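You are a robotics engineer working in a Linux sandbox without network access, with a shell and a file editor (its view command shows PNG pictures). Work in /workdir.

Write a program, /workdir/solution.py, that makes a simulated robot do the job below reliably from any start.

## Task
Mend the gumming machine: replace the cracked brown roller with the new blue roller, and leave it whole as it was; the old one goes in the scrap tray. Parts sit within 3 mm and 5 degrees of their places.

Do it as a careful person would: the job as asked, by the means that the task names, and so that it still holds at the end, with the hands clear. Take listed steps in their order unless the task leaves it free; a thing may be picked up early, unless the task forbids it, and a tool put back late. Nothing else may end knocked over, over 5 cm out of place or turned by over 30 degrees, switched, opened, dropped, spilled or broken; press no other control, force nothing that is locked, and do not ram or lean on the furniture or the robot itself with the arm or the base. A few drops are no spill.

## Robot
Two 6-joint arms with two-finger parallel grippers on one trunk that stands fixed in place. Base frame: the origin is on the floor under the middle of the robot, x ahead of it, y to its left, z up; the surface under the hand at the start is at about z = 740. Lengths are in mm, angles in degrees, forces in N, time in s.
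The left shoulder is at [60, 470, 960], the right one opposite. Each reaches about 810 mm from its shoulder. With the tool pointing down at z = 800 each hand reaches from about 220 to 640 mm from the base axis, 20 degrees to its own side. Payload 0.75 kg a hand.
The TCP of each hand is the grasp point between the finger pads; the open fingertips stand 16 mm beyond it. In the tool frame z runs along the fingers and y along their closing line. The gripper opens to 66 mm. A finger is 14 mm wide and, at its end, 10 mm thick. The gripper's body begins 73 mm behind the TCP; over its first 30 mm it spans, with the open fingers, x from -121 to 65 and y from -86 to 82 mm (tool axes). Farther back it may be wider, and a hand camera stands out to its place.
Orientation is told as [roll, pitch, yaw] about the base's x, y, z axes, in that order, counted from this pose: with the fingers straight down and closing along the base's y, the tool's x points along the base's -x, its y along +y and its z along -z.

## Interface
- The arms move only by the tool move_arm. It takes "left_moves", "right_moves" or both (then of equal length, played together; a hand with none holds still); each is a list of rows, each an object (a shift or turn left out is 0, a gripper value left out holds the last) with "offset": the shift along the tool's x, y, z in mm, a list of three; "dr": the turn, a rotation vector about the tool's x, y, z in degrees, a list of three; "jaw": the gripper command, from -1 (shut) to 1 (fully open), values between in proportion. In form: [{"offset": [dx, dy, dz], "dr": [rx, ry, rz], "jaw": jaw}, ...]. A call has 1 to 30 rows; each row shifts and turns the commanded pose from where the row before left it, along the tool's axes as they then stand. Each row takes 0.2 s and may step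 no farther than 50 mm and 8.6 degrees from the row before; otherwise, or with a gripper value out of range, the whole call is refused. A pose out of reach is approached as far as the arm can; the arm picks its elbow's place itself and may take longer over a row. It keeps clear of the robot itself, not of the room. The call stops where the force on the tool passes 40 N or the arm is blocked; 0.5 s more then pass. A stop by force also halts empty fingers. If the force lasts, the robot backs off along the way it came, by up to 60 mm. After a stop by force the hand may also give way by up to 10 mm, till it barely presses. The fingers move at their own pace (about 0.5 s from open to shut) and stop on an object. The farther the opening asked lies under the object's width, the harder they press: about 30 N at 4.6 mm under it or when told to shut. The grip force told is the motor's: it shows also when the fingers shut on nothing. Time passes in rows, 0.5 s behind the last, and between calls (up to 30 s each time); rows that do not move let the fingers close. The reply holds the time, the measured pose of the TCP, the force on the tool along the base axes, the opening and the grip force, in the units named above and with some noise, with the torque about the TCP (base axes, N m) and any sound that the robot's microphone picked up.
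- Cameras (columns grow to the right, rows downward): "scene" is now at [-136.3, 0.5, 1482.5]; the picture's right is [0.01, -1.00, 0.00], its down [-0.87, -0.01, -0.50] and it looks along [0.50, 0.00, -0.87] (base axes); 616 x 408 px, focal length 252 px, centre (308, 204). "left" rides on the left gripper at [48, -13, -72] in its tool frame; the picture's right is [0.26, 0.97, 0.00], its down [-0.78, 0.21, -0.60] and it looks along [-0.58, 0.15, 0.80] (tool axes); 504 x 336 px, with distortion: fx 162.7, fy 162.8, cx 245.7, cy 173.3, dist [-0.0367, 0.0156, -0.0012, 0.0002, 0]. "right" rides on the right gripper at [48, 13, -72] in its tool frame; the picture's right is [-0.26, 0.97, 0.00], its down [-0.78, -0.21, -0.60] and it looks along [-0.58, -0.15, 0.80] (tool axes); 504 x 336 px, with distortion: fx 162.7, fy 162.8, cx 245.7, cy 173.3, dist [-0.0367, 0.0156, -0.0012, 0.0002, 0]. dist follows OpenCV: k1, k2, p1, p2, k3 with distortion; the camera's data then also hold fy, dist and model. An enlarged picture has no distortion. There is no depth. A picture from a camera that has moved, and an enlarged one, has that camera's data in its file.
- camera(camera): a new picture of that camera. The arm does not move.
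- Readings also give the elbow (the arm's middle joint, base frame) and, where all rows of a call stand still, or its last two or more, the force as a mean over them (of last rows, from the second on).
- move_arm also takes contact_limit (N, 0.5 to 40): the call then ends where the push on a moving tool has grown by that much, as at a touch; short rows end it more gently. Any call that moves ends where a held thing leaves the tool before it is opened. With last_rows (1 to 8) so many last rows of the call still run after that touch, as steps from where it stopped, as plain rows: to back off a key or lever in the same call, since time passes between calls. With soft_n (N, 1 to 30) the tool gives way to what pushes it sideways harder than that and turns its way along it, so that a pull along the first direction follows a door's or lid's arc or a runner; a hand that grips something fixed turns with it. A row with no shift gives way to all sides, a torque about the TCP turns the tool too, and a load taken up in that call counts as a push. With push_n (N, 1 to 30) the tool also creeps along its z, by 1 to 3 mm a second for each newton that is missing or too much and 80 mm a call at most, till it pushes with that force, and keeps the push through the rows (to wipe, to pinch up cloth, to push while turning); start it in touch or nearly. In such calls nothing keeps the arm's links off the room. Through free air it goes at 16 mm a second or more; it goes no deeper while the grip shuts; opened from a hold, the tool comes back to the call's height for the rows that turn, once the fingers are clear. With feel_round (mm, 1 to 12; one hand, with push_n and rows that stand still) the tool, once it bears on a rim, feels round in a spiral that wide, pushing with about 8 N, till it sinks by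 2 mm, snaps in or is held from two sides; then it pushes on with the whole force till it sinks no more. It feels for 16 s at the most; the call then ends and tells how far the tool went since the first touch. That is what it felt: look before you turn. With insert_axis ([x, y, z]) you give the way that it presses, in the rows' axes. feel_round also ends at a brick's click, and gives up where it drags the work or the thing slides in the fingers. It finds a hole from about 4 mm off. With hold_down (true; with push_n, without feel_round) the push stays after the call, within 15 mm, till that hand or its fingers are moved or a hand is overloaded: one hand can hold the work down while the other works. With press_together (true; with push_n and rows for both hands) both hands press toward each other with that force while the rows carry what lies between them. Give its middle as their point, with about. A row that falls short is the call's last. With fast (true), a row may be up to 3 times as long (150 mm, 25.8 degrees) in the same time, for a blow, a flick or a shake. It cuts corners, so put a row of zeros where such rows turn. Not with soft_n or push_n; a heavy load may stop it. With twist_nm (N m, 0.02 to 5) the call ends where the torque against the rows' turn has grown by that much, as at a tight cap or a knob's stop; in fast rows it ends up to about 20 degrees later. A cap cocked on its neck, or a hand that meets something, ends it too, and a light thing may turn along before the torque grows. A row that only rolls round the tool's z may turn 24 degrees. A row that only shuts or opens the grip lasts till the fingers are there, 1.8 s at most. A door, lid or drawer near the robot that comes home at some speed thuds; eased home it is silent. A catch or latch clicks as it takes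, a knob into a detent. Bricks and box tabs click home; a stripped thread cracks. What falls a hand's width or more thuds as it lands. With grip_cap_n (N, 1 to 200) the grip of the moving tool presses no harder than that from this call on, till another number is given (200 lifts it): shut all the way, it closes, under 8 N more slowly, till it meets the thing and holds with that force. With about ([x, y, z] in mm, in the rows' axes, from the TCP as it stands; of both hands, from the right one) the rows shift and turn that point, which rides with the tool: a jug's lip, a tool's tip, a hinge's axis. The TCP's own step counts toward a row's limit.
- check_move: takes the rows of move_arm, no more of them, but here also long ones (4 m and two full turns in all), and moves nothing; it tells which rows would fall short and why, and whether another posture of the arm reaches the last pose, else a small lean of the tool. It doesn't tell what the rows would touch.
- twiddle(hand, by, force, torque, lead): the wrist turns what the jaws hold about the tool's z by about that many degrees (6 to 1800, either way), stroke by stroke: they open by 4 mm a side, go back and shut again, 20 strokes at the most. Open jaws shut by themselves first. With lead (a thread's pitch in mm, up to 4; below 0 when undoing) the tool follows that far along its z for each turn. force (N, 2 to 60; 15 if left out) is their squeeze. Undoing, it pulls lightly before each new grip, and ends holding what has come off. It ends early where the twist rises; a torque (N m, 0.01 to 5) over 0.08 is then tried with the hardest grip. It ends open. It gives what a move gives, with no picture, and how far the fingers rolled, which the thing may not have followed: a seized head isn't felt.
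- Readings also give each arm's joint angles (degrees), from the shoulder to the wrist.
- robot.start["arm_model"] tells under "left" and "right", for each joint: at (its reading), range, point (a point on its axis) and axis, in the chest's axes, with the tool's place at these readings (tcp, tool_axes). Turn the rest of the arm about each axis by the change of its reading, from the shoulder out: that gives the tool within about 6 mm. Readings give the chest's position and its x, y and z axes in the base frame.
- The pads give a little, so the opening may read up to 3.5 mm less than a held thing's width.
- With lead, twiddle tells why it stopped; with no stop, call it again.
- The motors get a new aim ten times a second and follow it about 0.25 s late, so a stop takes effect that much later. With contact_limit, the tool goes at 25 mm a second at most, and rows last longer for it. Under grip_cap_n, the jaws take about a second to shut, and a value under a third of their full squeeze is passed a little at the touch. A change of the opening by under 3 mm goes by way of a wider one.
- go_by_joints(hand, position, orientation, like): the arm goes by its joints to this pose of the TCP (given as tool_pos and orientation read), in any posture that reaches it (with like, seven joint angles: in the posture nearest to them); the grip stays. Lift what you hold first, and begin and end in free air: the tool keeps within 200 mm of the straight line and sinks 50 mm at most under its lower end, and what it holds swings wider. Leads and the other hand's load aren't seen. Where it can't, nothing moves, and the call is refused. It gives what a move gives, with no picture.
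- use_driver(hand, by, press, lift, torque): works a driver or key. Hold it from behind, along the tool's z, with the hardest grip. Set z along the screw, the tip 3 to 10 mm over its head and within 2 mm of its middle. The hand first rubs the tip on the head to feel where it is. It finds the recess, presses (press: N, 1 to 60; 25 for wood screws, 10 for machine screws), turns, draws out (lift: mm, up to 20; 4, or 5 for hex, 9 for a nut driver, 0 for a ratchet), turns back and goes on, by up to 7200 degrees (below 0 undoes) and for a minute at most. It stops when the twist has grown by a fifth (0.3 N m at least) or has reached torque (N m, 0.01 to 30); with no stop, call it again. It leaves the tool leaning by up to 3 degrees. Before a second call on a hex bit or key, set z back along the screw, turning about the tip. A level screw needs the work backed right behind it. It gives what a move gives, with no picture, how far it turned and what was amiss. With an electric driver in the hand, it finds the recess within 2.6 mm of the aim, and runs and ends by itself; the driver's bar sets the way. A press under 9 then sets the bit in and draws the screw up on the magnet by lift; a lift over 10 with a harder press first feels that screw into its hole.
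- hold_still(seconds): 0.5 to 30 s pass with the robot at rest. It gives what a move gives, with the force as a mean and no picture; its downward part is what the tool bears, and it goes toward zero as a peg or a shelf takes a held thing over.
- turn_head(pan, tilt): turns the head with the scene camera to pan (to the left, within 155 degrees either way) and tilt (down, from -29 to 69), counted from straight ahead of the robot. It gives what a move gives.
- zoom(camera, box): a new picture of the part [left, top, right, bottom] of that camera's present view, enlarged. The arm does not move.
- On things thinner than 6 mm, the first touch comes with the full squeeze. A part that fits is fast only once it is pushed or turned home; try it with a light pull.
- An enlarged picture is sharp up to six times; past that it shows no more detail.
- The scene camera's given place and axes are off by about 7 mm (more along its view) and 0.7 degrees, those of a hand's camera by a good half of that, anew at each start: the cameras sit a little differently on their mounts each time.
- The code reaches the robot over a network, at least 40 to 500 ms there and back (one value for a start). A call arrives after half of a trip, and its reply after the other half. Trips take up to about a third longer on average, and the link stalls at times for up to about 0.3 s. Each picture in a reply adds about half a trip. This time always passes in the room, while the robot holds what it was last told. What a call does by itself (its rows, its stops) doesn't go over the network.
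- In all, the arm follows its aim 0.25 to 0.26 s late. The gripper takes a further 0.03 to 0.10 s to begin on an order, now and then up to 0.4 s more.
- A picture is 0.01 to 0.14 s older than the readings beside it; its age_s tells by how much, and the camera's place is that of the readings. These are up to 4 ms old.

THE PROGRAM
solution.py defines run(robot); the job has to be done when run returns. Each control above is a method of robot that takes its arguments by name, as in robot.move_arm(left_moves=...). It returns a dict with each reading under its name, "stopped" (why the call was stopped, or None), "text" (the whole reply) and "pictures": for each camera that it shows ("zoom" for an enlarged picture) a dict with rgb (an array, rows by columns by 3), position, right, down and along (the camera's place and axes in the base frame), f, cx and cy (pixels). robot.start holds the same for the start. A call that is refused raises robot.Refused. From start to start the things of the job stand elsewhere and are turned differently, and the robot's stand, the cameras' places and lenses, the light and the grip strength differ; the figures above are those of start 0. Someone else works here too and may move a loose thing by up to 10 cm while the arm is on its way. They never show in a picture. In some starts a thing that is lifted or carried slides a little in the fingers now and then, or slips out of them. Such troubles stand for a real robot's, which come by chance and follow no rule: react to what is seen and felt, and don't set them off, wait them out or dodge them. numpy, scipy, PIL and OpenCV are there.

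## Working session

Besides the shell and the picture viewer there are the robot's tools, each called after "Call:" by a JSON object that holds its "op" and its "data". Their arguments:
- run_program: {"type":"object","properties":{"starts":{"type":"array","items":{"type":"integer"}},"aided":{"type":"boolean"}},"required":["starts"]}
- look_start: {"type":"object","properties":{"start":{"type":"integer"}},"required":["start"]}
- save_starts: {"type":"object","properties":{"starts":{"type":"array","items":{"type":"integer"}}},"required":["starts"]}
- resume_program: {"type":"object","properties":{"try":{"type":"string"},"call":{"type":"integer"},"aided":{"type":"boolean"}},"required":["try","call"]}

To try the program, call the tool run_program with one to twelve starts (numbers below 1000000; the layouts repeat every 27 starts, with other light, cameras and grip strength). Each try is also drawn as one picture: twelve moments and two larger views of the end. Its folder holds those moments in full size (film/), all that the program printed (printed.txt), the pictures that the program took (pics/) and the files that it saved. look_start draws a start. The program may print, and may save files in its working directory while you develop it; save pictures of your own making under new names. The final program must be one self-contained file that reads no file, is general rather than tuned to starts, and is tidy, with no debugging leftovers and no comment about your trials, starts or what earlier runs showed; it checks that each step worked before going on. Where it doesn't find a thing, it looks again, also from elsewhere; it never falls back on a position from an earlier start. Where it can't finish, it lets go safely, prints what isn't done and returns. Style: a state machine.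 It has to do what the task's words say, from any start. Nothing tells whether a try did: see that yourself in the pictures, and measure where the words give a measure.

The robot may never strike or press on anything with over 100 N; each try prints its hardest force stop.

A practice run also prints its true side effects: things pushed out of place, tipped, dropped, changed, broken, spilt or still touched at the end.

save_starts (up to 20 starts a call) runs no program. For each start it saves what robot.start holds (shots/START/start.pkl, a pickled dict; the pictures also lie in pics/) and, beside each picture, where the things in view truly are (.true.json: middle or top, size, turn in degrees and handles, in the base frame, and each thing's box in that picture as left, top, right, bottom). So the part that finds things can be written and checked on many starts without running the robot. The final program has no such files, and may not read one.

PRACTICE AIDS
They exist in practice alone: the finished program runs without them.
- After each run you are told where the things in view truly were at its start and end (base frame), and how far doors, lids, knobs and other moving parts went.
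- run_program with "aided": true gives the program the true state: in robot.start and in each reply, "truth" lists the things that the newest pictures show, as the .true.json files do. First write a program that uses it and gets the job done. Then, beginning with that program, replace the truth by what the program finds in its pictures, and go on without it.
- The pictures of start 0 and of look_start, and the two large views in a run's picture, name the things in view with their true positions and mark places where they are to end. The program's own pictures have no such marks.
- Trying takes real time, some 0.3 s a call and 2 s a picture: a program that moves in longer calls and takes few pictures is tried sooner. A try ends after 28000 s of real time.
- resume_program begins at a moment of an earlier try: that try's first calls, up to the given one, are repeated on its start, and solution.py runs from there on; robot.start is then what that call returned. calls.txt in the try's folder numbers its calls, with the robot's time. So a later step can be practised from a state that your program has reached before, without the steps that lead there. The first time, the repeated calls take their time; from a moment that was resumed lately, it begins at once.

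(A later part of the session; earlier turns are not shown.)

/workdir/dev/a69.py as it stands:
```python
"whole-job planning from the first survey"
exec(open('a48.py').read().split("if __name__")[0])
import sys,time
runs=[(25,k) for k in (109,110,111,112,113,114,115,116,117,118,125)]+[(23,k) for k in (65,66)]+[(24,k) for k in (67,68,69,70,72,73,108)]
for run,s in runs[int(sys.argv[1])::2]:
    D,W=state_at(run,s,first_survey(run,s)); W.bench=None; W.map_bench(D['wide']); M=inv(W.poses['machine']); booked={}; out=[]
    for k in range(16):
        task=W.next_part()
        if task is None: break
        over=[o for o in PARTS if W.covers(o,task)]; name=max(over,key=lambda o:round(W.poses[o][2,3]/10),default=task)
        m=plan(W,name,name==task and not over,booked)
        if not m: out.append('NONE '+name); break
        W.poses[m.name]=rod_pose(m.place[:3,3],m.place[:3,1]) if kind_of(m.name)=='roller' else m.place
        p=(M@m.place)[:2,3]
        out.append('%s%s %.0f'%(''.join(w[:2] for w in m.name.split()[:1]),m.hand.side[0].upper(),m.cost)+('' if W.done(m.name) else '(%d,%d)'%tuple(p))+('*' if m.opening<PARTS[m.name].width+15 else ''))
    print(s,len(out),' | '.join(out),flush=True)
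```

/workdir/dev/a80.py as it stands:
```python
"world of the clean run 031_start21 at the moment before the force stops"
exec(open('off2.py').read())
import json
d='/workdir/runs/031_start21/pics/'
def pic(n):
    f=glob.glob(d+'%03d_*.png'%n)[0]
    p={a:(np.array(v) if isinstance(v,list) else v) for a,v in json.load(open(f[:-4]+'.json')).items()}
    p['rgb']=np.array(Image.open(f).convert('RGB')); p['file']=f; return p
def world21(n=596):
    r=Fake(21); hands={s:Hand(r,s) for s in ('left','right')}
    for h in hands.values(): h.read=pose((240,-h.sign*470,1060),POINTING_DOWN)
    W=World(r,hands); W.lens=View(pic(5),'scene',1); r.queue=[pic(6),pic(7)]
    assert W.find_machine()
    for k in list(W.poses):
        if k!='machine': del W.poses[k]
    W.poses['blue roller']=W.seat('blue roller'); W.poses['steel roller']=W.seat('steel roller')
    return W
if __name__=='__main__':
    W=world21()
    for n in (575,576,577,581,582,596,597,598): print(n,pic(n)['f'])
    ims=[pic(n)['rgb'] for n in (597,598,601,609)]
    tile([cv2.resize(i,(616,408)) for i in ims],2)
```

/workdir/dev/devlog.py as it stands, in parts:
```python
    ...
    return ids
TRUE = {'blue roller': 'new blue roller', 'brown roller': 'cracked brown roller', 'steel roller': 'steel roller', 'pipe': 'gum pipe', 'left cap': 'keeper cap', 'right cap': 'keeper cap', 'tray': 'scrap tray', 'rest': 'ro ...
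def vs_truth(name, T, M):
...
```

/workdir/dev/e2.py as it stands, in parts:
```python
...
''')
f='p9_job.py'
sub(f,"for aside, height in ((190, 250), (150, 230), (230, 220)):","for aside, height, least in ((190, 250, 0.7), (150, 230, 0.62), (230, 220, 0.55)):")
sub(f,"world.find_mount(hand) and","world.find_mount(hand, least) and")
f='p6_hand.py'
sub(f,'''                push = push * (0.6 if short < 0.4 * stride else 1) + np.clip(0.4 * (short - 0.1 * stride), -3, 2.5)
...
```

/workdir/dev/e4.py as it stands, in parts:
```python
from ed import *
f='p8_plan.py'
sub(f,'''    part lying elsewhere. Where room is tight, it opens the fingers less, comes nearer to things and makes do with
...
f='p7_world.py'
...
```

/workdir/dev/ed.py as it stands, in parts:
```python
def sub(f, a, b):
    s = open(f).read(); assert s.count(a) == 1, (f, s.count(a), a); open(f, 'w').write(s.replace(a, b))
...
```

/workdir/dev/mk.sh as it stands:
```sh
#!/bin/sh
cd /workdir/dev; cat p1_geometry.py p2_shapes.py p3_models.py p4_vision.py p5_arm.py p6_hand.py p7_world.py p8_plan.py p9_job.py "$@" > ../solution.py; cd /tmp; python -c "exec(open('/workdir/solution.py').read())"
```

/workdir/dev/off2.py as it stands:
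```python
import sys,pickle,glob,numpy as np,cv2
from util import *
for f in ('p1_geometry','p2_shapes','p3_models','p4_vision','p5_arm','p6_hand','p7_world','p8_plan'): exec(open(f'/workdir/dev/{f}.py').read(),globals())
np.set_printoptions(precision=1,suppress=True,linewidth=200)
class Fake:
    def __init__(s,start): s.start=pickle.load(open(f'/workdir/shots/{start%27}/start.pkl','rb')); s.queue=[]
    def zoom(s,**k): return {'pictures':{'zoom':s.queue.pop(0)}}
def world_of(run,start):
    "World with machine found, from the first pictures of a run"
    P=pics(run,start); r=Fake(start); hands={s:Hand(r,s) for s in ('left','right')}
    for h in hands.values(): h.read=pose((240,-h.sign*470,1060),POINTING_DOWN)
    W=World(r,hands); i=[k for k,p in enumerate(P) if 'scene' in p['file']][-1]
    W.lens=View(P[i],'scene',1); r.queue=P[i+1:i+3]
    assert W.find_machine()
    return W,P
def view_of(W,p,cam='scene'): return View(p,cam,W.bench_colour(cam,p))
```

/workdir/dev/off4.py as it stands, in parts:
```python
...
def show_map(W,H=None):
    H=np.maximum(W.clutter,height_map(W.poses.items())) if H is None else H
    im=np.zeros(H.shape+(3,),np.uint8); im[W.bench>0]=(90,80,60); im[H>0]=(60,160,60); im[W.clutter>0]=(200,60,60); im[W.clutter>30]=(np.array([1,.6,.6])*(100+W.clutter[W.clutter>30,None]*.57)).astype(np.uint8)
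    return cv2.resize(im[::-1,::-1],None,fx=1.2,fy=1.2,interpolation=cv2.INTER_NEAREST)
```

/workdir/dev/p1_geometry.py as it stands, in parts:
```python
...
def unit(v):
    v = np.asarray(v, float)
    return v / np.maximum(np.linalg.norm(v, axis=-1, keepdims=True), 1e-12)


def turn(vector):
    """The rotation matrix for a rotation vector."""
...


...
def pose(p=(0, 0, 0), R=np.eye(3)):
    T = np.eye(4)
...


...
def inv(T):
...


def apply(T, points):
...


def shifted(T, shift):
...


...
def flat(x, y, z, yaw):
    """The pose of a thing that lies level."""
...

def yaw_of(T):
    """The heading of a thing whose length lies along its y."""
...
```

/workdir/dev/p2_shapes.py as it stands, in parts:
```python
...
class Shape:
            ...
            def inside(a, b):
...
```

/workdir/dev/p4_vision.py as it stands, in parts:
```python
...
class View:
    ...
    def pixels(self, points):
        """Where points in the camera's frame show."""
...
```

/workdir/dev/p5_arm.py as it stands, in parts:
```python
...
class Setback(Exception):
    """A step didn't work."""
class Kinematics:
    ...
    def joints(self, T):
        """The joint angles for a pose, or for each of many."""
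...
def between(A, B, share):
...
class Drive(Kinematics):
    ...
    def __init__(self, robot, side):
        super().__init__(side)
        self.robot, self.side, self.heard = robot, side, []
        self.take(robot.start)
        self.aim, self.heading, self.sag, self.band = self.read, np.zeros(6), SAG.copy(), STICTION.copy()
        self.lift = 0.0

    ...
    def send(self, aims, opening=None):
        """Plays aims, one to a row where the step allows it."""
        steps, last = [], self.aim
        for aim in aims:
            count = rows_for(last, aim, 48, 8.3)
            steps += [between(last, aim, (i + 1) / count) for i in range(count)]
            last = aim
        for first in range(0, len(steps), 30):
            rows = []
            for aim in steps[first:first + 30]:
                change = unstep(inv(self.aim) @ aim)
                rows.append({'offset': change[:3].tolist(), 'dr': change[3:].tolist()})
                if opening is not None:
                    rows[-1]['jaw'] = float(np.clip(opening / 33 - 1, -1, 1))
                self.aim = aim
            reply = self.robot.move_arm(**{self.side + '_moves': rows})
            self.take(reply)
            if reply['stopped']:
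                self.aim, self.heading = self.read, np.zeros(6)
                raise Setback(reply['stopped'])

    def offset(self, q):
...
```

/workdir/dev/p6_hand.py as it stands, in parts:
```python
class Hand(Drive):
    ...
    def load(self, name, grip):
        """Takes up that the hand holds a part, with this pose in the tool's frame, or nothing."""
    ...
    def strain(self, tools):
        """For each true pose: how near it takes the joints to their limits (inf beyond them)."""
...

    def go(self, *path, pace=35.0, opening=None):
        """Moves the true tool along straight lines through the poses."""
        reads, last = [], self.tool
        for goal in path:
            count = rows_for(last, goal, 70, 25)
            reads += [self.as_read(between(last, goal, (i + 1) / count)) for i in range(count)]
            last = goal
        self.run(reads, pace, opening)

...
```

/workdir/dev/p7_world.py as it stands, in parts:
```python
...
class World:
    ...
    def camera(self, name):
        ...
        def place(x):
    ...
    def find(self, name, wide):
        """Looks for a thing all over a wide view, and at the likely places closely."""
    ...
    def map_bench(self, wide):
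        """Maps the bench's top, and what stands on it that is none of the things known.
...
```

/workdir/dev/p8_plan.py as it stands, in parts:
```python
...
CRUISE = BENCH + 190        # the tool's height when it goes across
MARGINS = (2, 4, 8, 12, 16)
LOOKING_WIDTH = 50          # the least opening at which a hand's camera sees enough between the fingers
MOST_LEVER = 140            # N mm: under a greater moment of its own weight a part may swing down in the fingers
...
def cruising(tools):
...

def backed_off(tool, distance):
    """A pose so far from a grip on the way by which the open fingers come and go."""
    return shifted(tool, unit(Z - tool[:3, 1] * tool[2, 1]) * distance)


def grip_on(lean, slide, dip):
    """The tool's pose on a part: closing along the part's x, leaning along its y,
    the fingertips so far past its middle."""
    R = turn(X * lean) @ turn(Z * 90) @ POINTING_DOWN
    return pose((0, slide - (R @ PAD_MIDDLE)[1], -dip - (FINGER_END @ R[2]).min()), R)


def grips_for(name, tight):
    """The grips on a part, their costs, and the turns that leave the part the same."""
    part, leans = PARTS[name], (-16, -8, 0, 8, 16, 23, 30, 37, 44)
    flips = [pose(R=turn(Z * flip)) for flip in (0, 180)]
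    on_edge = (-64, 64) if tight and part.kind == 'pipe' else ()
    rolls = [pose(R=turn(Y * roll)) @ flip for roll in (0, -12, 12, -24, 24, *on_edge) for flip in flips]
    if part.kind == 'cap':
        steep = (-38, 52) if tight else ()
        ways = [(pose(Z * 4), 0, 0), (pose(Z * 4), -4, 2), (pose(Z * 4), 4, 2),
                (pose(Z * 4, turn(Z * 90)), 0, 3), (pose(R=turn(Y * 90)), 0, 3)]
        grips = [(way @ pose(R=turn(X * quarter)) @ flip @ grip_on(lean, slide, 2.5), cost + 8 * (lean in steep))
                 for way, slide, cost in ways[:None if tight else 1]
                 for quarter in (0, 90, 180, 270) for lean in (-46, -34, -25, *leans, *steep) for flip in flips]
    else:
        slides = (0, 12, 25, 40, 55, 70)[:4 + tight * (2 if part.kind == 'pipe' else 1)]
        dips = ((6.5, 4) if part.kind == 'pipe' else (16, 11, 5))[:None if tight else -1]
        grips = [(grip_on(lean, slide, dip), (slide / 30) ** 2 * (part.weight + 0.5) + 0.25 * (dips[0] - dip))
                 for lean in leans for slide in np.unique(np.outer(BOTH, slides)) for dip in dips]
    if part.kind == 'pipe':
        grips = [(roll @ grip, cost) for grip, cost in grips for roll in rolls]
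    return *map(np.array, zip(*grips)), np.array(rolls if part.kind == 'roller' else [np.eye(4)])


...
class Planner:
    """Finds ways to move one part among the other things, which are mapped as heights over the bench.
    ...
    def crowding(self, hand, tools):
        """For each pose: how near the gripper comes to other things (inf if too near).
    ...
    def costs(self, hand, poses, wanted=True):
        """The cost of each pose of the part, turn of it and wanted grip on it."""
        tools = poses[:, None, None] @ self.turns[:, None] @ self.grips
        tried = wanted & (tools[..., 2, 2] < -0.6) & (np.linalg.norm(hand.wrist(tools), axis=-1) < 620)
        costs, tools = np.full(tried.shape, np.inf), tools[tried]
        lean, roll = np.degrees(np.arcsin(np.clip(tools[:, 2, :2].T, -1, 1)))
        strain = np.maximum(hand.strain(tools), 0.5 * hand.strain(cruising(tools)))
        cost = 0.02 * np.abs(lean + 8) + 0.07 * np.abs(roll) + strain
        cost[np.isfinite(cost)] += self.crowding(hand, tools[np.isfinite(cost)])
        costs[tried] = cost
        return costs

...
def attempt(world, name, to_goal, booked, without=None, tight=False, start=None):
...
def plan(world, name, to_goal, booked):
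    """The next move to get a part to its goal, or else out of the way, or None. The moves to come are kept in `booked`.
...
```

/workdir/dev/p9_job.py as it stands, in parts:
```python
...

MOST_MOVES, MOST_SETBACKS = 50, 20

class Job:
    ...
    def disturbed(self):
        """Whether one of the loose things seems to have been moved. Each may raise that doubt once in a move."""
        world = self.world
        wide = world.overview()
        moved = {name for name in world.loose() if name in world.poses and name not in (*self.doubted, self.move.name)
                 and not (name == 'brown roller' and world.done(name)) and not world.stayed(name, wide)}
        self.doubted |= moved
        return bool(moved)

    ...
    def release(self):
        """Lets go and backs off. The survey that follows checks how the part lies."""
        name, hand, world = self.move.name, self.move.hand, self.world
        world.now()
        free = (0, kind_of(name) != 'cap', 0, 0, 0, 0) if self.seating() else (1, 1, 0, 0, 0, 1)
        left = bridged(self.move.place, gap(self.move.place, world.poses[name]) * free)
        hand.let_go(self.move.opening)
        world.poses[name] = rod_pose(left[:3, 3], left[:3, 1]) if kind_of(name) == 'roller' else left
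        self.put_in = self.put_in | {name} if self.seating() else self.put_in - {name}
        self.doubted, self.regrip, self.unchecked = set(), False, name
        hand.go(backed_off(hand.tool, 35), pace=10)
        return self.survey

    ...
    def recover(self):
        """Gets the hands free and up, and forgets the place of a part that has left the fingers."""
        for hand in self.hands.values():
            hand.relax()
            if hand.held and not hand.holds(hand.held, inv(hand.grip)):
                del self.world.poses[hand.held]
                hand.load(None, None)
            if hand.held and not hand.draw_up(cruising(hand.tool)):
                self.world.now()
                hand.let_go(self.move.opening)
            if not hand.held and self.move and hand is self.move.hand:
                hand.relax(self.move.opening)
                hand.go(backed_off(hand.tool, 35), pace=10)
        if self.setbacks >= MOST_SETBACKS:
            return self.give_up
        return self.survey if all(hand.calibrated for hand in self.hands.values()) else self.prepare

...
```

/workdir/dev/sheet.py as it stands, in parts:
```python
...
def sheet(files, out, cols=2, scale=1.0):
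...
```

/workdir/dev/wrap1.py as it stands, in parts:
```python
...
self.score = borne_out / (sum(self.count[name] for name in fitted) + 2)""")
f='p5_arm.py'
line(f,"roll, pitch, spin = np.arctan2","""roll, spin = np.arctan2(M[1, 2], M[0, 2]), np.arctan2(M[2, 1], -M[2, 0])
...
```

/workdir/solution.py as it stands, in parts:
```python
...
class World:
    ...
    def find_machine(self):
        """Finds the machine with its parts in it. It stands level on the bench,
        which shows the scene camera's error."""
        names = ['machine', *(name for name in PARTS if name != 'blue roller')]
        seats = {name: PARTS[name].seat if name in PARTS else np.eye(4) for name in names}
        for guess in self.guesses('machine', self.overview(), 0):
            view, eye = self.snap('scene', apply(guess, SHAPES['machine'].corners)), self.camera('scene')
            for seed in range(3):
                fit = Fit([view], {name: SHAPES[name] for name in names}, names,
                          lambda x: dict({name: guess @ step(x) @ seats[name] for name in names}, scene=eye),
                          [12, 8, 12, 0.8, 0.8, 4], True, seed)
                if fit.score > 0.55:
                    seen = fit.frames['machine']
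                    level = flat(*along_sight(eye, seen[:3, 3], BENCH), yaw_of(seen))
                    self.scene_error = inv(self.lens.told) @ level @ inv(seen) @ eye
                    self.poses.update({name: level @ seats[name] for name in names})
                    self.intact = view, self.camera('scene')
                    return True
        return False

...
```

View /workdir/pics/sheet.png

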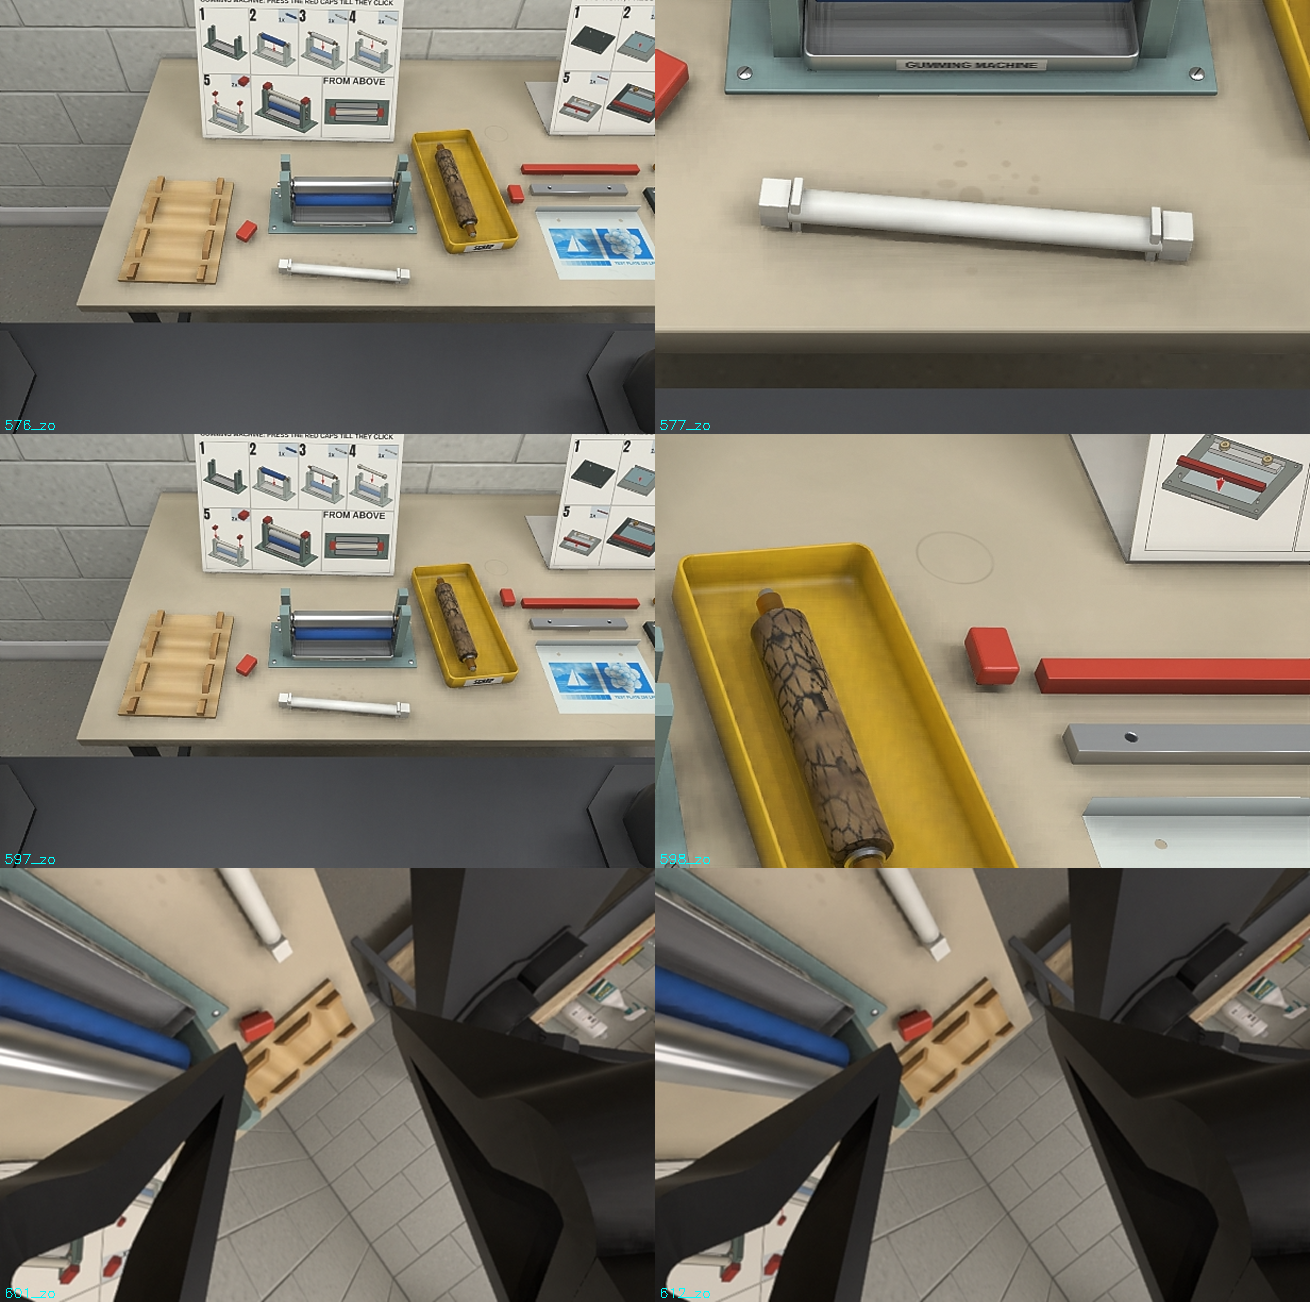

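```bash
cd /workdir/dev; sed -i 's/Fake(21)/Fake(0)/' a80.py; cat > a81.py <<'E'
exec(open('a80.py').read().split("if __name__")[0])
import time
W=world21(); M=inv(W.poses['machine']); print(W.poses['machine'][:3,3])
wide=view_of(W,pic(597))
closes=[view_of(W,pic(n)) for n in (577,598,597)]
def snap(cam,pts,margin=1.25):
    ok=[v for v in closes if v.inside(v.pixels(apply(inv(W.camera('scene')),pts))).mean()>0.85]
    return max(ok or closes[-1:],key=lambda v:v.f[0])
W.snap=snap
for n in ('tray','rest','brown roller','pipe','left cap','right cap'):
    r=W.find(n,wide); print(n,r,r and (M@W.poses[n])[:3,3], r and W.poses[n][:3,:3].round(2).tolist())
W.map_bench(wide)
pickle.dump((W.poses,W.bench,W.clutter),open('w21.pkl','wb'))
t=time.time(); m=plan(W,'pipe',False,{}); print(time.time()-t)
print(m.name,m.hand.side,m.cost,m.opening); T=W.poses[m.name]@m.taken@m.grip; np.set_printoptions(precision=2); print(M@T); print(M@m.place@m.grip); print(M@m.place)
E
python a81.py
```

```text
[452.7 -45.6 740. ]
tray True [  49.  -236.7    0. ] [[0.12, 0.99, 0.0], [-0.99, 0.12, 0.0], [0.0, 0.0, 1.0]]
rest True [-44.  305.1   0. ] [[1.0, 0.03, 0.0], [-0.03, 1.0, 0.0], [0.0, 0.0, 1.0]]
brown roller True [  43.1 -223.9   27.7] [[0.13, 0.99, -0.07], [-0.99, 0.13, -0.01], [-0.0, 0.08, 1.0]]
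pipe True [-141.5    1.5   10. ] [[-0.05, 0.09, 0.99], [0.0, 1.0, -0.09], [-1.0, -0.0, -0.05]]
left cap True [-59.1 177.9  12. ] [[0.87, 0.49, 0.0], [-0.49, 0.87, 0.0], [0.0, 0.0, 1.0]]
right cap True [ 113.5 -350.    12. ] [[1.0, 0.03, 0.0], [-0.03, 1.0, 0.0], [0.0, 0.0, 1.0]]
40.45311188697815
right cap right 1.621138517535037 47
[[  -0.04   -1.      0.    113.6 ]
 [  -0.99    0.04    0.14 -348.09]
 [  -0.14    0.     -0.99   30.16]
 [   0.      0.      0.      1.  ]]
[[ -0.99   0.     0.14 -88.14]
 [  0.     1.    -0.    14.99]
 [ -0.14   0.    -0.99  30.16]
 [  0.     0.     0.     1.  ]]
[[ -0.   1.   0. -90.]
 [ -1.  -0.   0.  15.]
 [  0.   0.   1.  12.]
 [  0.   0.   0.   1.]]
```

```bash
cd /workdir/runs; cat 0[12]*/log.txt 030*/log.txt 2>/dev/null | grep -a " STOP " | sed -E 's/^[0-9]+ //; s/[0-9]+/N/g; s/left hand|right hand/H/' | sort | uniq -c | sort -rn | cut -c1-230; for f in 01[5-9]*/log.txt 02*/log.txt 030*/log.txt; do c=$(grep -a -c "STOP.*\(limit\|block\)" $f); [ "$c" != 0 ] && echo $f $c; done; sed -n 272,292p /workdir/dev/p7_world.py
```

```text
     15 STOP stopped in row N (H): the held thing left the tool; the commanded pose is now the measured one
      7 STOP stopped in row N (H): the force on the tool passed its limit at N N (the readings are from after the stop); the commanded pose is now the measured one
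017_start12/log.txt 1
020_start42/log.txt 1
022_start41/log.txt 1
025_start115/log.txt 2
028_start147/log.txt 1
028_start163/log.txt 1
        for guess in self.guesses('machine', self.overview(), 0):
            view, eye = self.snap('scene', apply(guess, SHAPES['machine'].corners)), self.camera('scene')
            for seed in range(3):
                fit = Fit([view], {name: SHAPES[name] for name in names}, names,
                          lambda x: dict({name: guess @ step(x) @ seats[name] for name in names}, scene=eye),
                          [12, 8, 12, 0.8, 0.8, 4], True, seed)
                if fit.score > 0.55:
                    seen = fit.frames['machine']
                    level = flat(*along_sight(eye, seen[:3, 3], BENCH), yaw_of(seen))
                    self.scene_error = inv(self.lens.told) @ level @ inv(seen) @ eye
                    self.poses.update({name: level @ seats[name] for name in names})
                    self.intact = view, self.camera('scene')
                    return True
        return False

    def likely(self, name, fit, least):
        """Whether a fit has found a thing itself, with more than the share `least` of its outline.
        It mustn't be another part over again, nor the bright gum pan, nor a roller without its bushes."""
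        T, view = fit.frames[name], fit.views[0]
        twin = any(np.linalg.norm((T - other)[:3, 3]) < 12
                   for part, other in self.poses.items() if part in PARTS and part != name)
```

```bash
cd /workdir/runs; for f in 017_start12 020_start42 022_start41 025_start115 028_start147 028_start163; do echo == $f; grep -a -E "^[0-9]+ ([A-Z]{3}| move)" $f/log.txt | grep -a -B5 -A3 "STOP.*limit" | cut -c1-170; done
```

```text
== 017_start12
221 RELEASE ('brown roller', 'right')
224 SURVEY 
227 CHOOSE 
227  move blue roller left cost 15.2 take [-26.1 171.4  24.2   0.1  44.5   0.1] put [-14.6 275.2  35.9  92.9  -2.   43.9] 3.7s
227 REACH ('blue roller', 'left')
233 STOP stopped in row 4 (left hand): the force on the tool passed its limit at 54 N (the readings are from after the stop); the commanded pose is now the measured one
233 SETBACK stopped in row 4 (left hand): the force on the tool passed its limit at 54 N (the readings are from after the stop); the commanded pose is now the measured on
233 RECOVER ('blue roller', 'left')
237 SURVEY 
== 020_start42
162 REACH ('steel roller', 'right')
166 CHOOSE 
166  move steel roller right cost 14.8 take [-33.1 -16.6  50.9 -90.3  -0.1  -9.5] put [-170.   196.9   20.7   90.     0.     8. ] 7.8s
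166 REACH ('steel roller', 'right')
174 GRASP ('steel roller', 'right')
176 STOP stopped in row 3 (right hand): the force on the tool passed its limit at 40 N (the readings are from after the stop); the commanded pose is now the measured one
176 SETBACK stopped in row 3 (right hand): the force on the tool passed its limit at 40 N (the readings are from after the stop); the commanded pose is now the measured o
176 RECOVER ('steel roller', 'right')
180 SURVEY 
== 022_start41
548 RECOVER ('right cap', 'right')
552 SURVEY 
556 CHOOSE 
556  move right cap right cost 23.8 take [ -68.6 -124.5   27.1   82.9    3.6   29.7] put [-142.2  -28.7   27.1  150.   -25.6   14.5] 0.7s
556 REACH ('right cap', 'right')
559 STOP stopped in row 8 (right hand): the force on the tool passed its limit at 61 N (the readings are from after the stop); the commanded pose is now the measured one
559 SETBACK stopped in row 8 (right hand): the force on the tool passed its limit at 61 N (the readings are from after the stop); the commanded pose is now the measured o
559 RECOVER ('right cap', 'right')
563 SURVEY 
== 025_start115
637 REACH ('steel roller', 'right')
645 CHOOSE 
645  move steel roller right cost 8.8 take [-166.1 -255.7   17.6  -93.8    0.4    7.1] put [  0.  -16.1  84.5 -90.3   0.    8. ] 0.1s
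645 REACH ('steel roller', 'right')
653 GRASP ('steel roller', 'right')
659 STOP stopped in row 1 (right hand): the force on the tool passed its limit at 40 N (the readings are from after the stop); the commanded pose is now the measured one
659 SETBACK stopped in row 1 (right hand): the force on the tool passed its limit at 40 N (the readings are from after the stop); the commanded pose is now the measured o
659 RECOVER ('steel roller', 'right')
663 SURVEY 
666 CHOOSE 
666  move steel roller right cost 6.0 take [-167.4 -251.5   19.7  -90.3   -0.   -15.1] put [ 0.  12.7 85.3 89.7 -0.  16. ] 0.2s
666 REACH ('steel roller', 'right')
675 GRASP ('steel roller', 'right')
683 STOP stopped in row 1 (right hand): the force on the tool passed its limit at 40 N (the readings are from after the stop); the commanded pose is now the measured one
683 SETBACK stopped in row 1 (right hand): the force on the tool passed its limit at 40 N (the readings are from after the stop); the commanded pose is now the measured o
683 RECOVER ('steel roller', 'right')
687 SURVEY 
== 028_start147
650 REACH ('steel roller', 'left')
657 CHOOSE 
657  move steel roller left cost 6.0 take [-37.1  26.1  46.1 -88.4  22.   -9.1] put [ 58.3 317.4  31.5 -86.5  -0.8  16. ] 6.9s
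657 REACH ('steel roller', 'left')
669 GRASP ('steel roller', 'left')
671 STOP stopped in row 3 (left hand): the force on the tool passed its limit at 40 N (the readings are from after the stop); the commanded pose is now the measured one
671 SETBACK stopped in row 3 (left hand): the force on the tool passed its limit at 40 N (the readings are from after the stop); the commanded pose is now the measured on
671 RECOVER ('steel roller', 'left')
675 SURVEY 
== 028_start163
445 ALIGN ('pipe', 'left')
486 INSERT ('pipe', 'left')
502 ALIGN ('pipe', 'left')
535 INSERT ('pipe', 'left')
549 ALIGN ('pipe', 'left')
577 STOP stopped in row 2 (left hand): the force on the tool passed its limit at 44 N (the readings are from after the stop); the commanded pose is now the measured one
577 SETBACK stopped in row 2 (left hand): the force on the tool passed its limit at 44 N (the readings are from after the stop); the commanded pose is now the measured on
577 RECOVER ('pipe', 'left')
587 SURVEY 
```

```bash
cd /workdir/dev; for f in p[1-9]_*.py; do cp $f ../backup/${f%.py}_c12.py; done; (python a69.py 0 > a69_old0.txt &  python a69.py 1 > a69_old1.txt; wait) ; cat a69_old0.txt a69_old1.txt | cut -c1-260; cat ed.py
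```

```text
109 10 leL 4(-140,210) | riR 3(-50,-345) | piL 5(-130,-30) | stL 3(15,308) | brR 5 | blL 7 | stL 2 | piL 2 | leL 0 | riR 1
111 10 leR 4(-140,180) | riR 3(-140,-120) | piR 8(-60,-165) | stR 17(-120,30) | brR 2 | blL 12 | stR 2 | piR 3 | leR 1 | riR 1
113 10 leL 2(-40,195) | riR 2(19,-345) | piR 4(-120,-29) | stL 13(22,331) | brR 1 | blL 5 | stL 8 | piR 2 | leL 0 | riR 0
115 10 leL 3(30,360) | riR 2(30,-330) | piR 6(-140,-44) | stL 14(87,227) | brR 2 | blL 7 | stL 9 | piR 2 | leL 0 | riR 0
117 10 leL 2(-100,179) | riR 1(-20,-330) | piR 7(-150,-135) | stR 13(-100,0) | brR 2 | blL 10 | stR 3 | piR 3 | leL 0 | riR 0
125 10 leL 4(-120,180) | riR 2(-80,-179) | piL 7(30,180) | stL 13(-100,-15) | brR 3 | blL 2 | stL 3 | piL 3 | leL 0 | riR 0
66 11 leL 3(-100,300) | riR 2(-20,-330) | piR 7(-160,135) | stR 12(-100,0) | brR 3 | blL 17(-16,318) | blL 4 | stR 3 | piR 2 | leL 0 | riR 0
68 10 leL 4(-140,150) | riR 3(-60,-345) | piL 5(-120,-15) | stL 8(-99,278) | brR 4 | blL 4 | stL 4 | piL 2 | leL 0 | riR 1
70 10 leL 2(0,195) | riR 2(-10,-344) | piR 5(-150,134) | stR 12(-100,0) | brR 2 | blL 7 | stR 2 | piR 1 | leL 1 | riR 0
73 10 leL 2(30,180) | riR 1(30,-330) | piR 7(-159,135) | stR 11(-100,0) | brR 2 | blL 8 | stR 2 | piR 1 | leL 1 | riR 0
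110 10 leL 2(-100,150) | riR 2(30,-345) | piR 4(-120,0) | stL 14(7,287) | brR 3 | blL 4 | stL 8 | piR 2 | leL 0 | riR 0
112 11 leL 3(0,180) | riR 3(-100,-300) | piR 5(-90,-150) | stL 7(43,343) | brR 2 | blL 7(-29,323) | blL 4 | stL 8 | piR 2 | leL 1 | riR 1
114 11 leL 4(-100,-104) | riR 2(-10,-329) | piL 9(-170,-89) | stL 5(-29,303) | brR 3 | blL 5(45,312) | blL 2 | stL 4 | piL 2 | leL 1 | riR 0
116 10 leL 2(-129,-74) | riR 2(-99,-149) | piL 7(20,194) | stL 3(59,341) | brR 6 | blL 8 | stL 2 | piL 2 | leL 0 | riR 1
118 10 leL 1(-80,179) | riR 3(-140,-135) | piR 7(-50,-180) | stR 18(-100,14) | brR 4 | blL 5 | stR 3 | piR 3 | leL 0 | riR 0
65 10 leL 1(-79,180) | riR 2(0,-345) | piR 6(-149,120) | stR 12(-100,-15) | brR 3 | blL 6 | stR 2 | piR 2 | leL 0 | riR 0
67 10 leR 5(-150,59) | riR 4(-150,-74) | piR 7(-50,-179) | stR 13(-100,-15) | brR 2 | blL 14 | stR 2 | piR 3 | leR 1 | riR 1
69 10 leR 5(-150,180) | riR 6(-89,-119) | piR 7(-10,-330) | stR 17(-119,-29) | brR 2 | blR 6 | stR 2 | piR 3 | leR 0 | riR 3
72 10 leL 4(-59,359) | riR 1(30,-329) | piR 7(-149,134) | stL 17(-99,0) | brR 3 | blL 5 | stR 3 | piR 3 | leL 1 | riR 0
108 11 leR 10(-140,-300) | riR 3(-140,-104) | piR 10(30,-330) | stR 14(-100,60) | brR 3 | blL 17(-130,195) | blR 5 | stR 4 | piR 4 | leR 3 | riR 0
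def sub(f, a, b):
    s = open(f).read(); assert s.count(a) == 1, (f, s.count(a), a); open(f, 'w').write(s.replace(a, b))
def between(f, a, b, new):
    s = open(f).read(); assert s.count(a) == 1, (f, a); i = s.index(a); j = s.index(b, i) if b else len(s); open(f, 'w').write(s[:i] + new + s[j:])
```

```bash
cd /workdir/dev; python - <<'E'
from ed import *
# approach
sub('p8_plan.py','''MARGINS = (2, 4, 8, 12, 16)
''','''CLEAR = 35                  # how far the open fingers back off a part before they go straight up
MARGINS = (2, 4, 8, 12, 16)
''')
between('p8_plan.py','def backed_off(tool, distance):','def grip_on','''def backed_off(tools, distance=CLEAR):
    """Poses so far from grips on the way by which the open fingers come and go."""
    past_part = unit(Z - tools[..., :3, 1] * tools[..., 2, 1:2])
    return shifted(tools, past_part * min(distance, CLEAR) + Z * max(distance - CLEAR, 0))


''')
sub('p8_plan.py','''        cost = 0.02 * np.abs(lean + 8) + 0.07 * np.abs(roll) + strain
        cost[np.isfinite(cost)] += self.crowding(hand, tools[np.isfinite(cost)])
''','''        cost = np.where(hand.has_bumped(tools), np.inf, 0.02 * np.abs(lean + 8) + 0.07 * np.abs(roll) + strain)
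        for distance in (0, CLEAR / 2, CLEAR):      # A rolled hand comes and goes aslant.
            due = np.isfinite(cost) & ((np.abs(roll) > 5) | (distance == 0))
            cost[due] += self.crowding(hand, backed_off(tools[due], distance))
''')
sub('p8_plan.py',"on_edge = (-64, 64) if","on_edge = (-64, -52, 52, 64) if")
s=open('p9_job.py').read(); print(s.count('backed_off(hand.tool, 35)')); open('p9_job.py','w').write(s.replace('backed_off(hand.tool, 35)','backed_off(hand.tool)'))
# bumps
sub('p5_arm.py',"self.robot, self.side, self.heard = robot, side, []","self.robot, self.side, self.heard, self.bumps = robot, side, [], []")
sub('p5_arm.py','''                raise Setback(reply['stopped'])
''','''                if 'force' in reply['stopped'] or 'blocked' in reply['stopped']:
                    self.bumps.append(self.joints(self.read))
                raise Setback(reply['stopped'])
''')
sub('p6_hand.py','''    def go(self, *path''','''    def has_bumped(self, tools):
        """For each true pose: whether the hand has run into something on its way to one like it."""
        bumped = np.zeros(len(tools), bool)
        for bump in map(self.truly, self.bumps):
            near = np.linalg.norm(tools[:, :2, 3] - bump[:2, 3], axis=1) < 40
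            bumped |= near & (np.sum(tools[:, :3, :3] * bump[:3, :3], (1, 2)) > 1 + 2 * np.cos(np.radians(18)))
        return bumped

    def go(self, *path''')
sub('p9_job.py',"MOST_MOVES, MOST_SETBACKS = 50, 20","MOST_MOVES, MOST_SETBACKS, MOST_BUMPS = 50, 20, 4")
sub('p9_job.py',"        if self.setbacks >= MOST_SETBACKS:\n","        if self.setbacks >= MOST_SETBACKS or sum(len(hand.bumps) for hand in self.hands.values()) >= MOST_BUMPS:\n")
E
(time python a69.py 0 > a69_new0.txt &  python a69.py 1 > a69_new1.txt; wait) 2>&1 | grep real; diff <(cat a69_old?.txt) <(cat a69_new?.txt) | cut -c1-260
```

```text
3
real	5m45.984s
3,4c3,4
< 113 10 leL 2(-40,195) | riR 2(19,-345) | piR 4(-120,-29) | stL 13(22,331) | brR 1 | blL 5 | stL 8 | piR 2 | leL 0 | riR 0
< 115 10 leL 3(30,360) | riR 2(30,-330) | piR 6(-140,-44) | stL 14(87,227) | brR 2 | blL 7 | stL 9 | piR 2 | leL 0 | riR 0
---
> 113 10 leL 2(-40,195) | riR 2(19,-345) | piR 4(-120,-29) | stL 14(22,331) | brR 1 | blL 5 | stL 8 | piR 2 | leL 0 | riR 0
> 115 10 leL 3(30,360) | riR 2(30,-330) | piR 6(-139,-29) | stL 15(87,227) | brR 2 | blR 7 | stL 10 | piR 2 | leL 0 | riR 0
9,10c9,10
< 70 10 leL 2(0,195) | riR 2(-10,-344) | piR 5(-150,134) | stR 12(-100,0) | brR 2 | blL 7 | stR 2 | piR 1 | leL 1 | riR 0
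< 73 10 leL 2(30,180) | riR 1(30,-330) | piR 7(-159,135) | stR 11(-100,0) | brR 2 | blL 8 | stR 2 | piR 1 | leL 1 | riR 0
---
> 70 10 leL 2(0,195) | riR 2(-10,-344) | piR 5(-150,134) | stR 12(-100,0) | brR 2 | blL 9 | stR 2 | piR 1 | leL 1 | riR 0
> 73 10 leL 2(30,180) | riR 1(30,-330) | piR 7(-159,135) | stR 11(-100,0) | brR 2 | blL 10 | stR 2 | piR 1 | leL 1 | riR 0
17c17
< 67 10 leR 5(-150,59) | riR 4(-150,-74) | piR 7(-50,-179) | stR 13(-100,-15) | brR 2 | blL 14 | stR 2 | piR 3 | leR 1 | riR 1
---
> 67 10 leR 5(-150,59) | riR 4(-150,-74) | piR 7(-50,-179) | stR 13(-100,-15) | brR 2 | blL 16 | stR 2 | piR 3 | leR 1 | riR 1
```

```bash
cd /workdir/dev; cat > a82.py <<'E'
exec(open('a80.py').read().split("if __name__")[0])
import time
W=world21(); M=inv(W.poses['machine']); W.poses,W.bench,W.clutter=pickle.load(open('w21.pkl','rb'))
def show(m):
    if not m: print(None); return
    d=lambda T: np.r_[(M@T)[:3,3],yaw_of(T),np.degrees(np.arcsin(T[2,:2]))]
    print(m.name,m.hand.side,'%.1f'%m.cost,m.opening,'take',d(W.poses[m.name]@m.taken@m.grip),'put',d(m.place@m.grip),'part',d(m.place))
for z in (10,14):
  for roll in (-3,0,3):
    W.poses['pipe']=W.poses['machine']@flat(-143,2,z,-5)@pose(R=turn(Y*(90+roll)))
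    t=time.time(); m=attempt(W,'pipe',False,{},None,True); print(z,roll,'%.0fs'%(time.time()-t),end=' '); show(m)
t=time.time(); m=plan(W,'pipe',False,{}); print('%.0fs'%(time.time()-t),end=' '); show(m)
E
python a82.py
```

```text
10 -3 10s pipe right 34.0 27 take [-140.1  -21.5   21.7   85.3   -7.4   23. ] put [-145.3   21.9   27.6   90.    -7.3  -24. ] part [-140.   45.   16.   -0.  -40.    0.]
10 0 0s None
10 3 0s None
14 -3 10s pipe right 30.8 27 take [-143.   -50.2   24.8   85.3    0.    23. ] put [-145.    -7.    26.7   90.    -0.   -24. ] part [-140.   45.   16.   -0.  -40.    0.]
14 0 0s None
14 3 0s None
3s None
```

```bash
cd /workdir/dev; cat > a83.py <<'E'
exec(open('a82.py').read().split("for z in")[0])
W.poses['pipe']=W.poses['machine']@flat(-143,2,14,-5)@pose(R=turn(Y*90))
P=Planner(W,'pipe',{},None,True)
T=W.poses['pipe']@P.grips
for h in W.hands.values():
    ok=T[:,2,2]<-0.6; roll=np.round(np.degrees(np.arcsin(T[:,2,1]*np.sign(T[:,0,1]))))
    st=np.maximum(h.strain(T),h.strain(cruising(T))); cr=P.crowding(h,T); cr2=P.crowding(h,backed_off(T))
    for r in np.unique(np.round(roll[ok])):
        k=ok&(roll==r); print(h.side,r,k.sum(),'strain ok',np.isfinite(st[k]).sum(),'crowd ok',np.isfinite(cr[k]).sum(),np.isfinite(cr2[k]).sum(),'all',np.isfinite(st+cr+cr2)[k].sum(), 'zx %.2f'%T[k,0,2].mean())
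print(np.isfinite(P.taking).sum())
from PIL import Image
exec(open('off4.py').read().split("def show_map")[1].join(['def show_map','']))
Image.fromarray(show_map(W,P.heights)).save('/workdir/pics/sheet.png')
E
python a83.py
```

```text
left -38.0 352 strain ok 56 crowd ok 0 0 all 0 zx -0.57
left -26.0 396 strain ok 121 crowd ok 75 5 all 0 zx -0.40
right -38.0 352 strain ok 208 crowd ok 0 0 all 0 zx -0.57
right -26.0 396 strain ok 262 crowd ok 75 5 all 5 zx -0.40
0
```

```bash
cd /workdir/dev; python - <<'E'
from ed import *
sub('p8_plan.py',"    return *map(np.array, zip(*grips)), np.array(rolls if part.kind == 'roller' else [np.eye(4)])\n",
"""    turns = rolls if part.kind == 'roller' else [pose(R=turn(Y * roll)) for roll in ((0, 180) if on_edge else [0])]
    return *map(np.array, zip(*grips)), np.array(turns)
""")
E
python a82.py
```

```text
10 -3 11s pipe right 24.9 27 take [-148.4    5.5   20.2   85.3   -0.   -29. ] put [-124.8 -147.9   26.7   80.     0.    24. ] part [-130. -150.   16.  -10.   40.    0.]
10 0 13s pipe right 23.9 27 take [-147.8    5.4   20.5   85.3   -0.   -26. ] put [-124.8 -147.9   26.7   80.     0.    24. ] part [-130. -150.   16.  -10.   40.    0.]
10 3 12s pipe right 23.0 27 take [-147.3    5.4   20.8   85.3   -0.   -23. ] put [-124.8 -147.9   26.7   80.     0.    24. ] part [-130. -150.   16.  -10.   40.    0.]
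14 -3 13s pipe right 21.6 27 take [-148.4    5.5   24.2   85.3   -0.   -29. ] put [-124.8 -147.9   26.7   80.     0.    24. ] part [-130. -150.   16.  -10.   40.    0.]
14 0 14s pipe right 21.0 27 take [-150.6    4.5   24.    85.3   -6.3  -38. ] put [-137.4    1.8   28.4   90.    -7.8   12. ] part [-140.    0.   16.   -0.   40.    0.]
14 3 16s pipe right 20.5 27 take [-150.1    4.5   24.4   85.3   -6.5  -35. ] put [-137.4    1.8   28.4   90.    -7.8   12. ] part [-140.    0.   16.   -0.   40.    0.]
20s pipe right 20.5 27 take [-150.1    4.5   24.4   85.3   -6.5  -35. ] put [-137.4    1.8   28.4   90.    -7.8   12. ] part [-140.    0.   16.   -0.   40.    0.]
```

```bash
cd /workdir/dev; cat > resume21.py <<'E'
_run = run
class Resumed:
    def __init__(s, r):
        s.r, s.Refused = r, r.Refused
        pics = {k: r.camera(camera=k)['pictures'][k] for k in ('left', 'right', 'scene')}
        s.start = dict(r.hold_still(seconds=0.5)); s.start['pictures'] = pics; s.start['truth'] = []
    def __getattr__(s, n): return getattr(s.r, n)
def run(robot): _run(Resumed(robot))
E
./mk.sh devlog.py resume21.py; sed -i "s/names = \['machine', \*(name for name in PARTS if name != 'blue roller')\]/names = ['machine', 'blue roller', 'steel roller']/" ../solution.py; grep -n "names = \['machine'" ../solution.py
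```

```text
1228:        names = ['machine', 'blue roller', 'steel roller']
```

Call:
{"op": "resume_program", "data": {"try": "031_start21", "call": 524, "aided": true}}

```text
start 21: the program ran to its end; ended at 1977 s after 286 calls; force stops 0; side effects: none; picture: runs/032_start21/film.png
truly, at the start (base frame, mm): new blue roller middle [333.0, 252.0, 770.0], turned -92.0 degrees; steel roller middle [452.0, -55.0, 819.0], turned -90.0 degrees; gum pipe middle [452.0, -55.0, 853.0], turned -90.0 degrees; keeper cap middle [452.0, 50.0, 874.0], turned -90.0 degrees; keeper cap middle [452.0, -160.0, 874.0], turned -90.0 degrees; cracked brown roller middle [452.0, -55.0, 786.0], turned -90.0 degrees; scrap top [500.0, -290.0, 744.0], turned -84.0 degrees; roller rest middle [408.0, 250.0, 750.0], turned -92.0 degrees; scrap tray middle [500.0, -290.0, 757.0], turned -84.0 degrees; leaflet middle [742.0, 32.0, 873.0], turned -92.0 degrees
truly, at the end (base frame, mm): new blue roller middle [451.0, -54.0, 786.0], turned 90.0 degrees; steel roller middle [452.0, -54.0, 818.0], turned -90.0 degrees; gum pipe middle [336.0, -136.0, 749.0], turned -91.0 degrees; keeper cap middle [393.0, 124.0, 752.0], turned -120.0 degrees; keeper cap middle [484.0, -399.0, 752.0], turned -91.0 degrees; cracked brown roller middle [499.0, -287.0, 762.0], turned -174.0 degrees; scrap top [501.0, -290.0, 744.0], turned -84.0 degrees; test plate middle [377.0, -533.0, 749.0], turned -90.0 degrees; head clamp bar middle [502.0, -533.0, 746.0], turned -90.0 degrees; roller rest middle [407.0, 250.0, 750.0], turned -92.0 degrees; scrap tray middle [501.0, -290.0, 757.0], turned -84.0 degrees
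Not done: the pipe, the left cap, the right cap
calls 282 cpu 508
```

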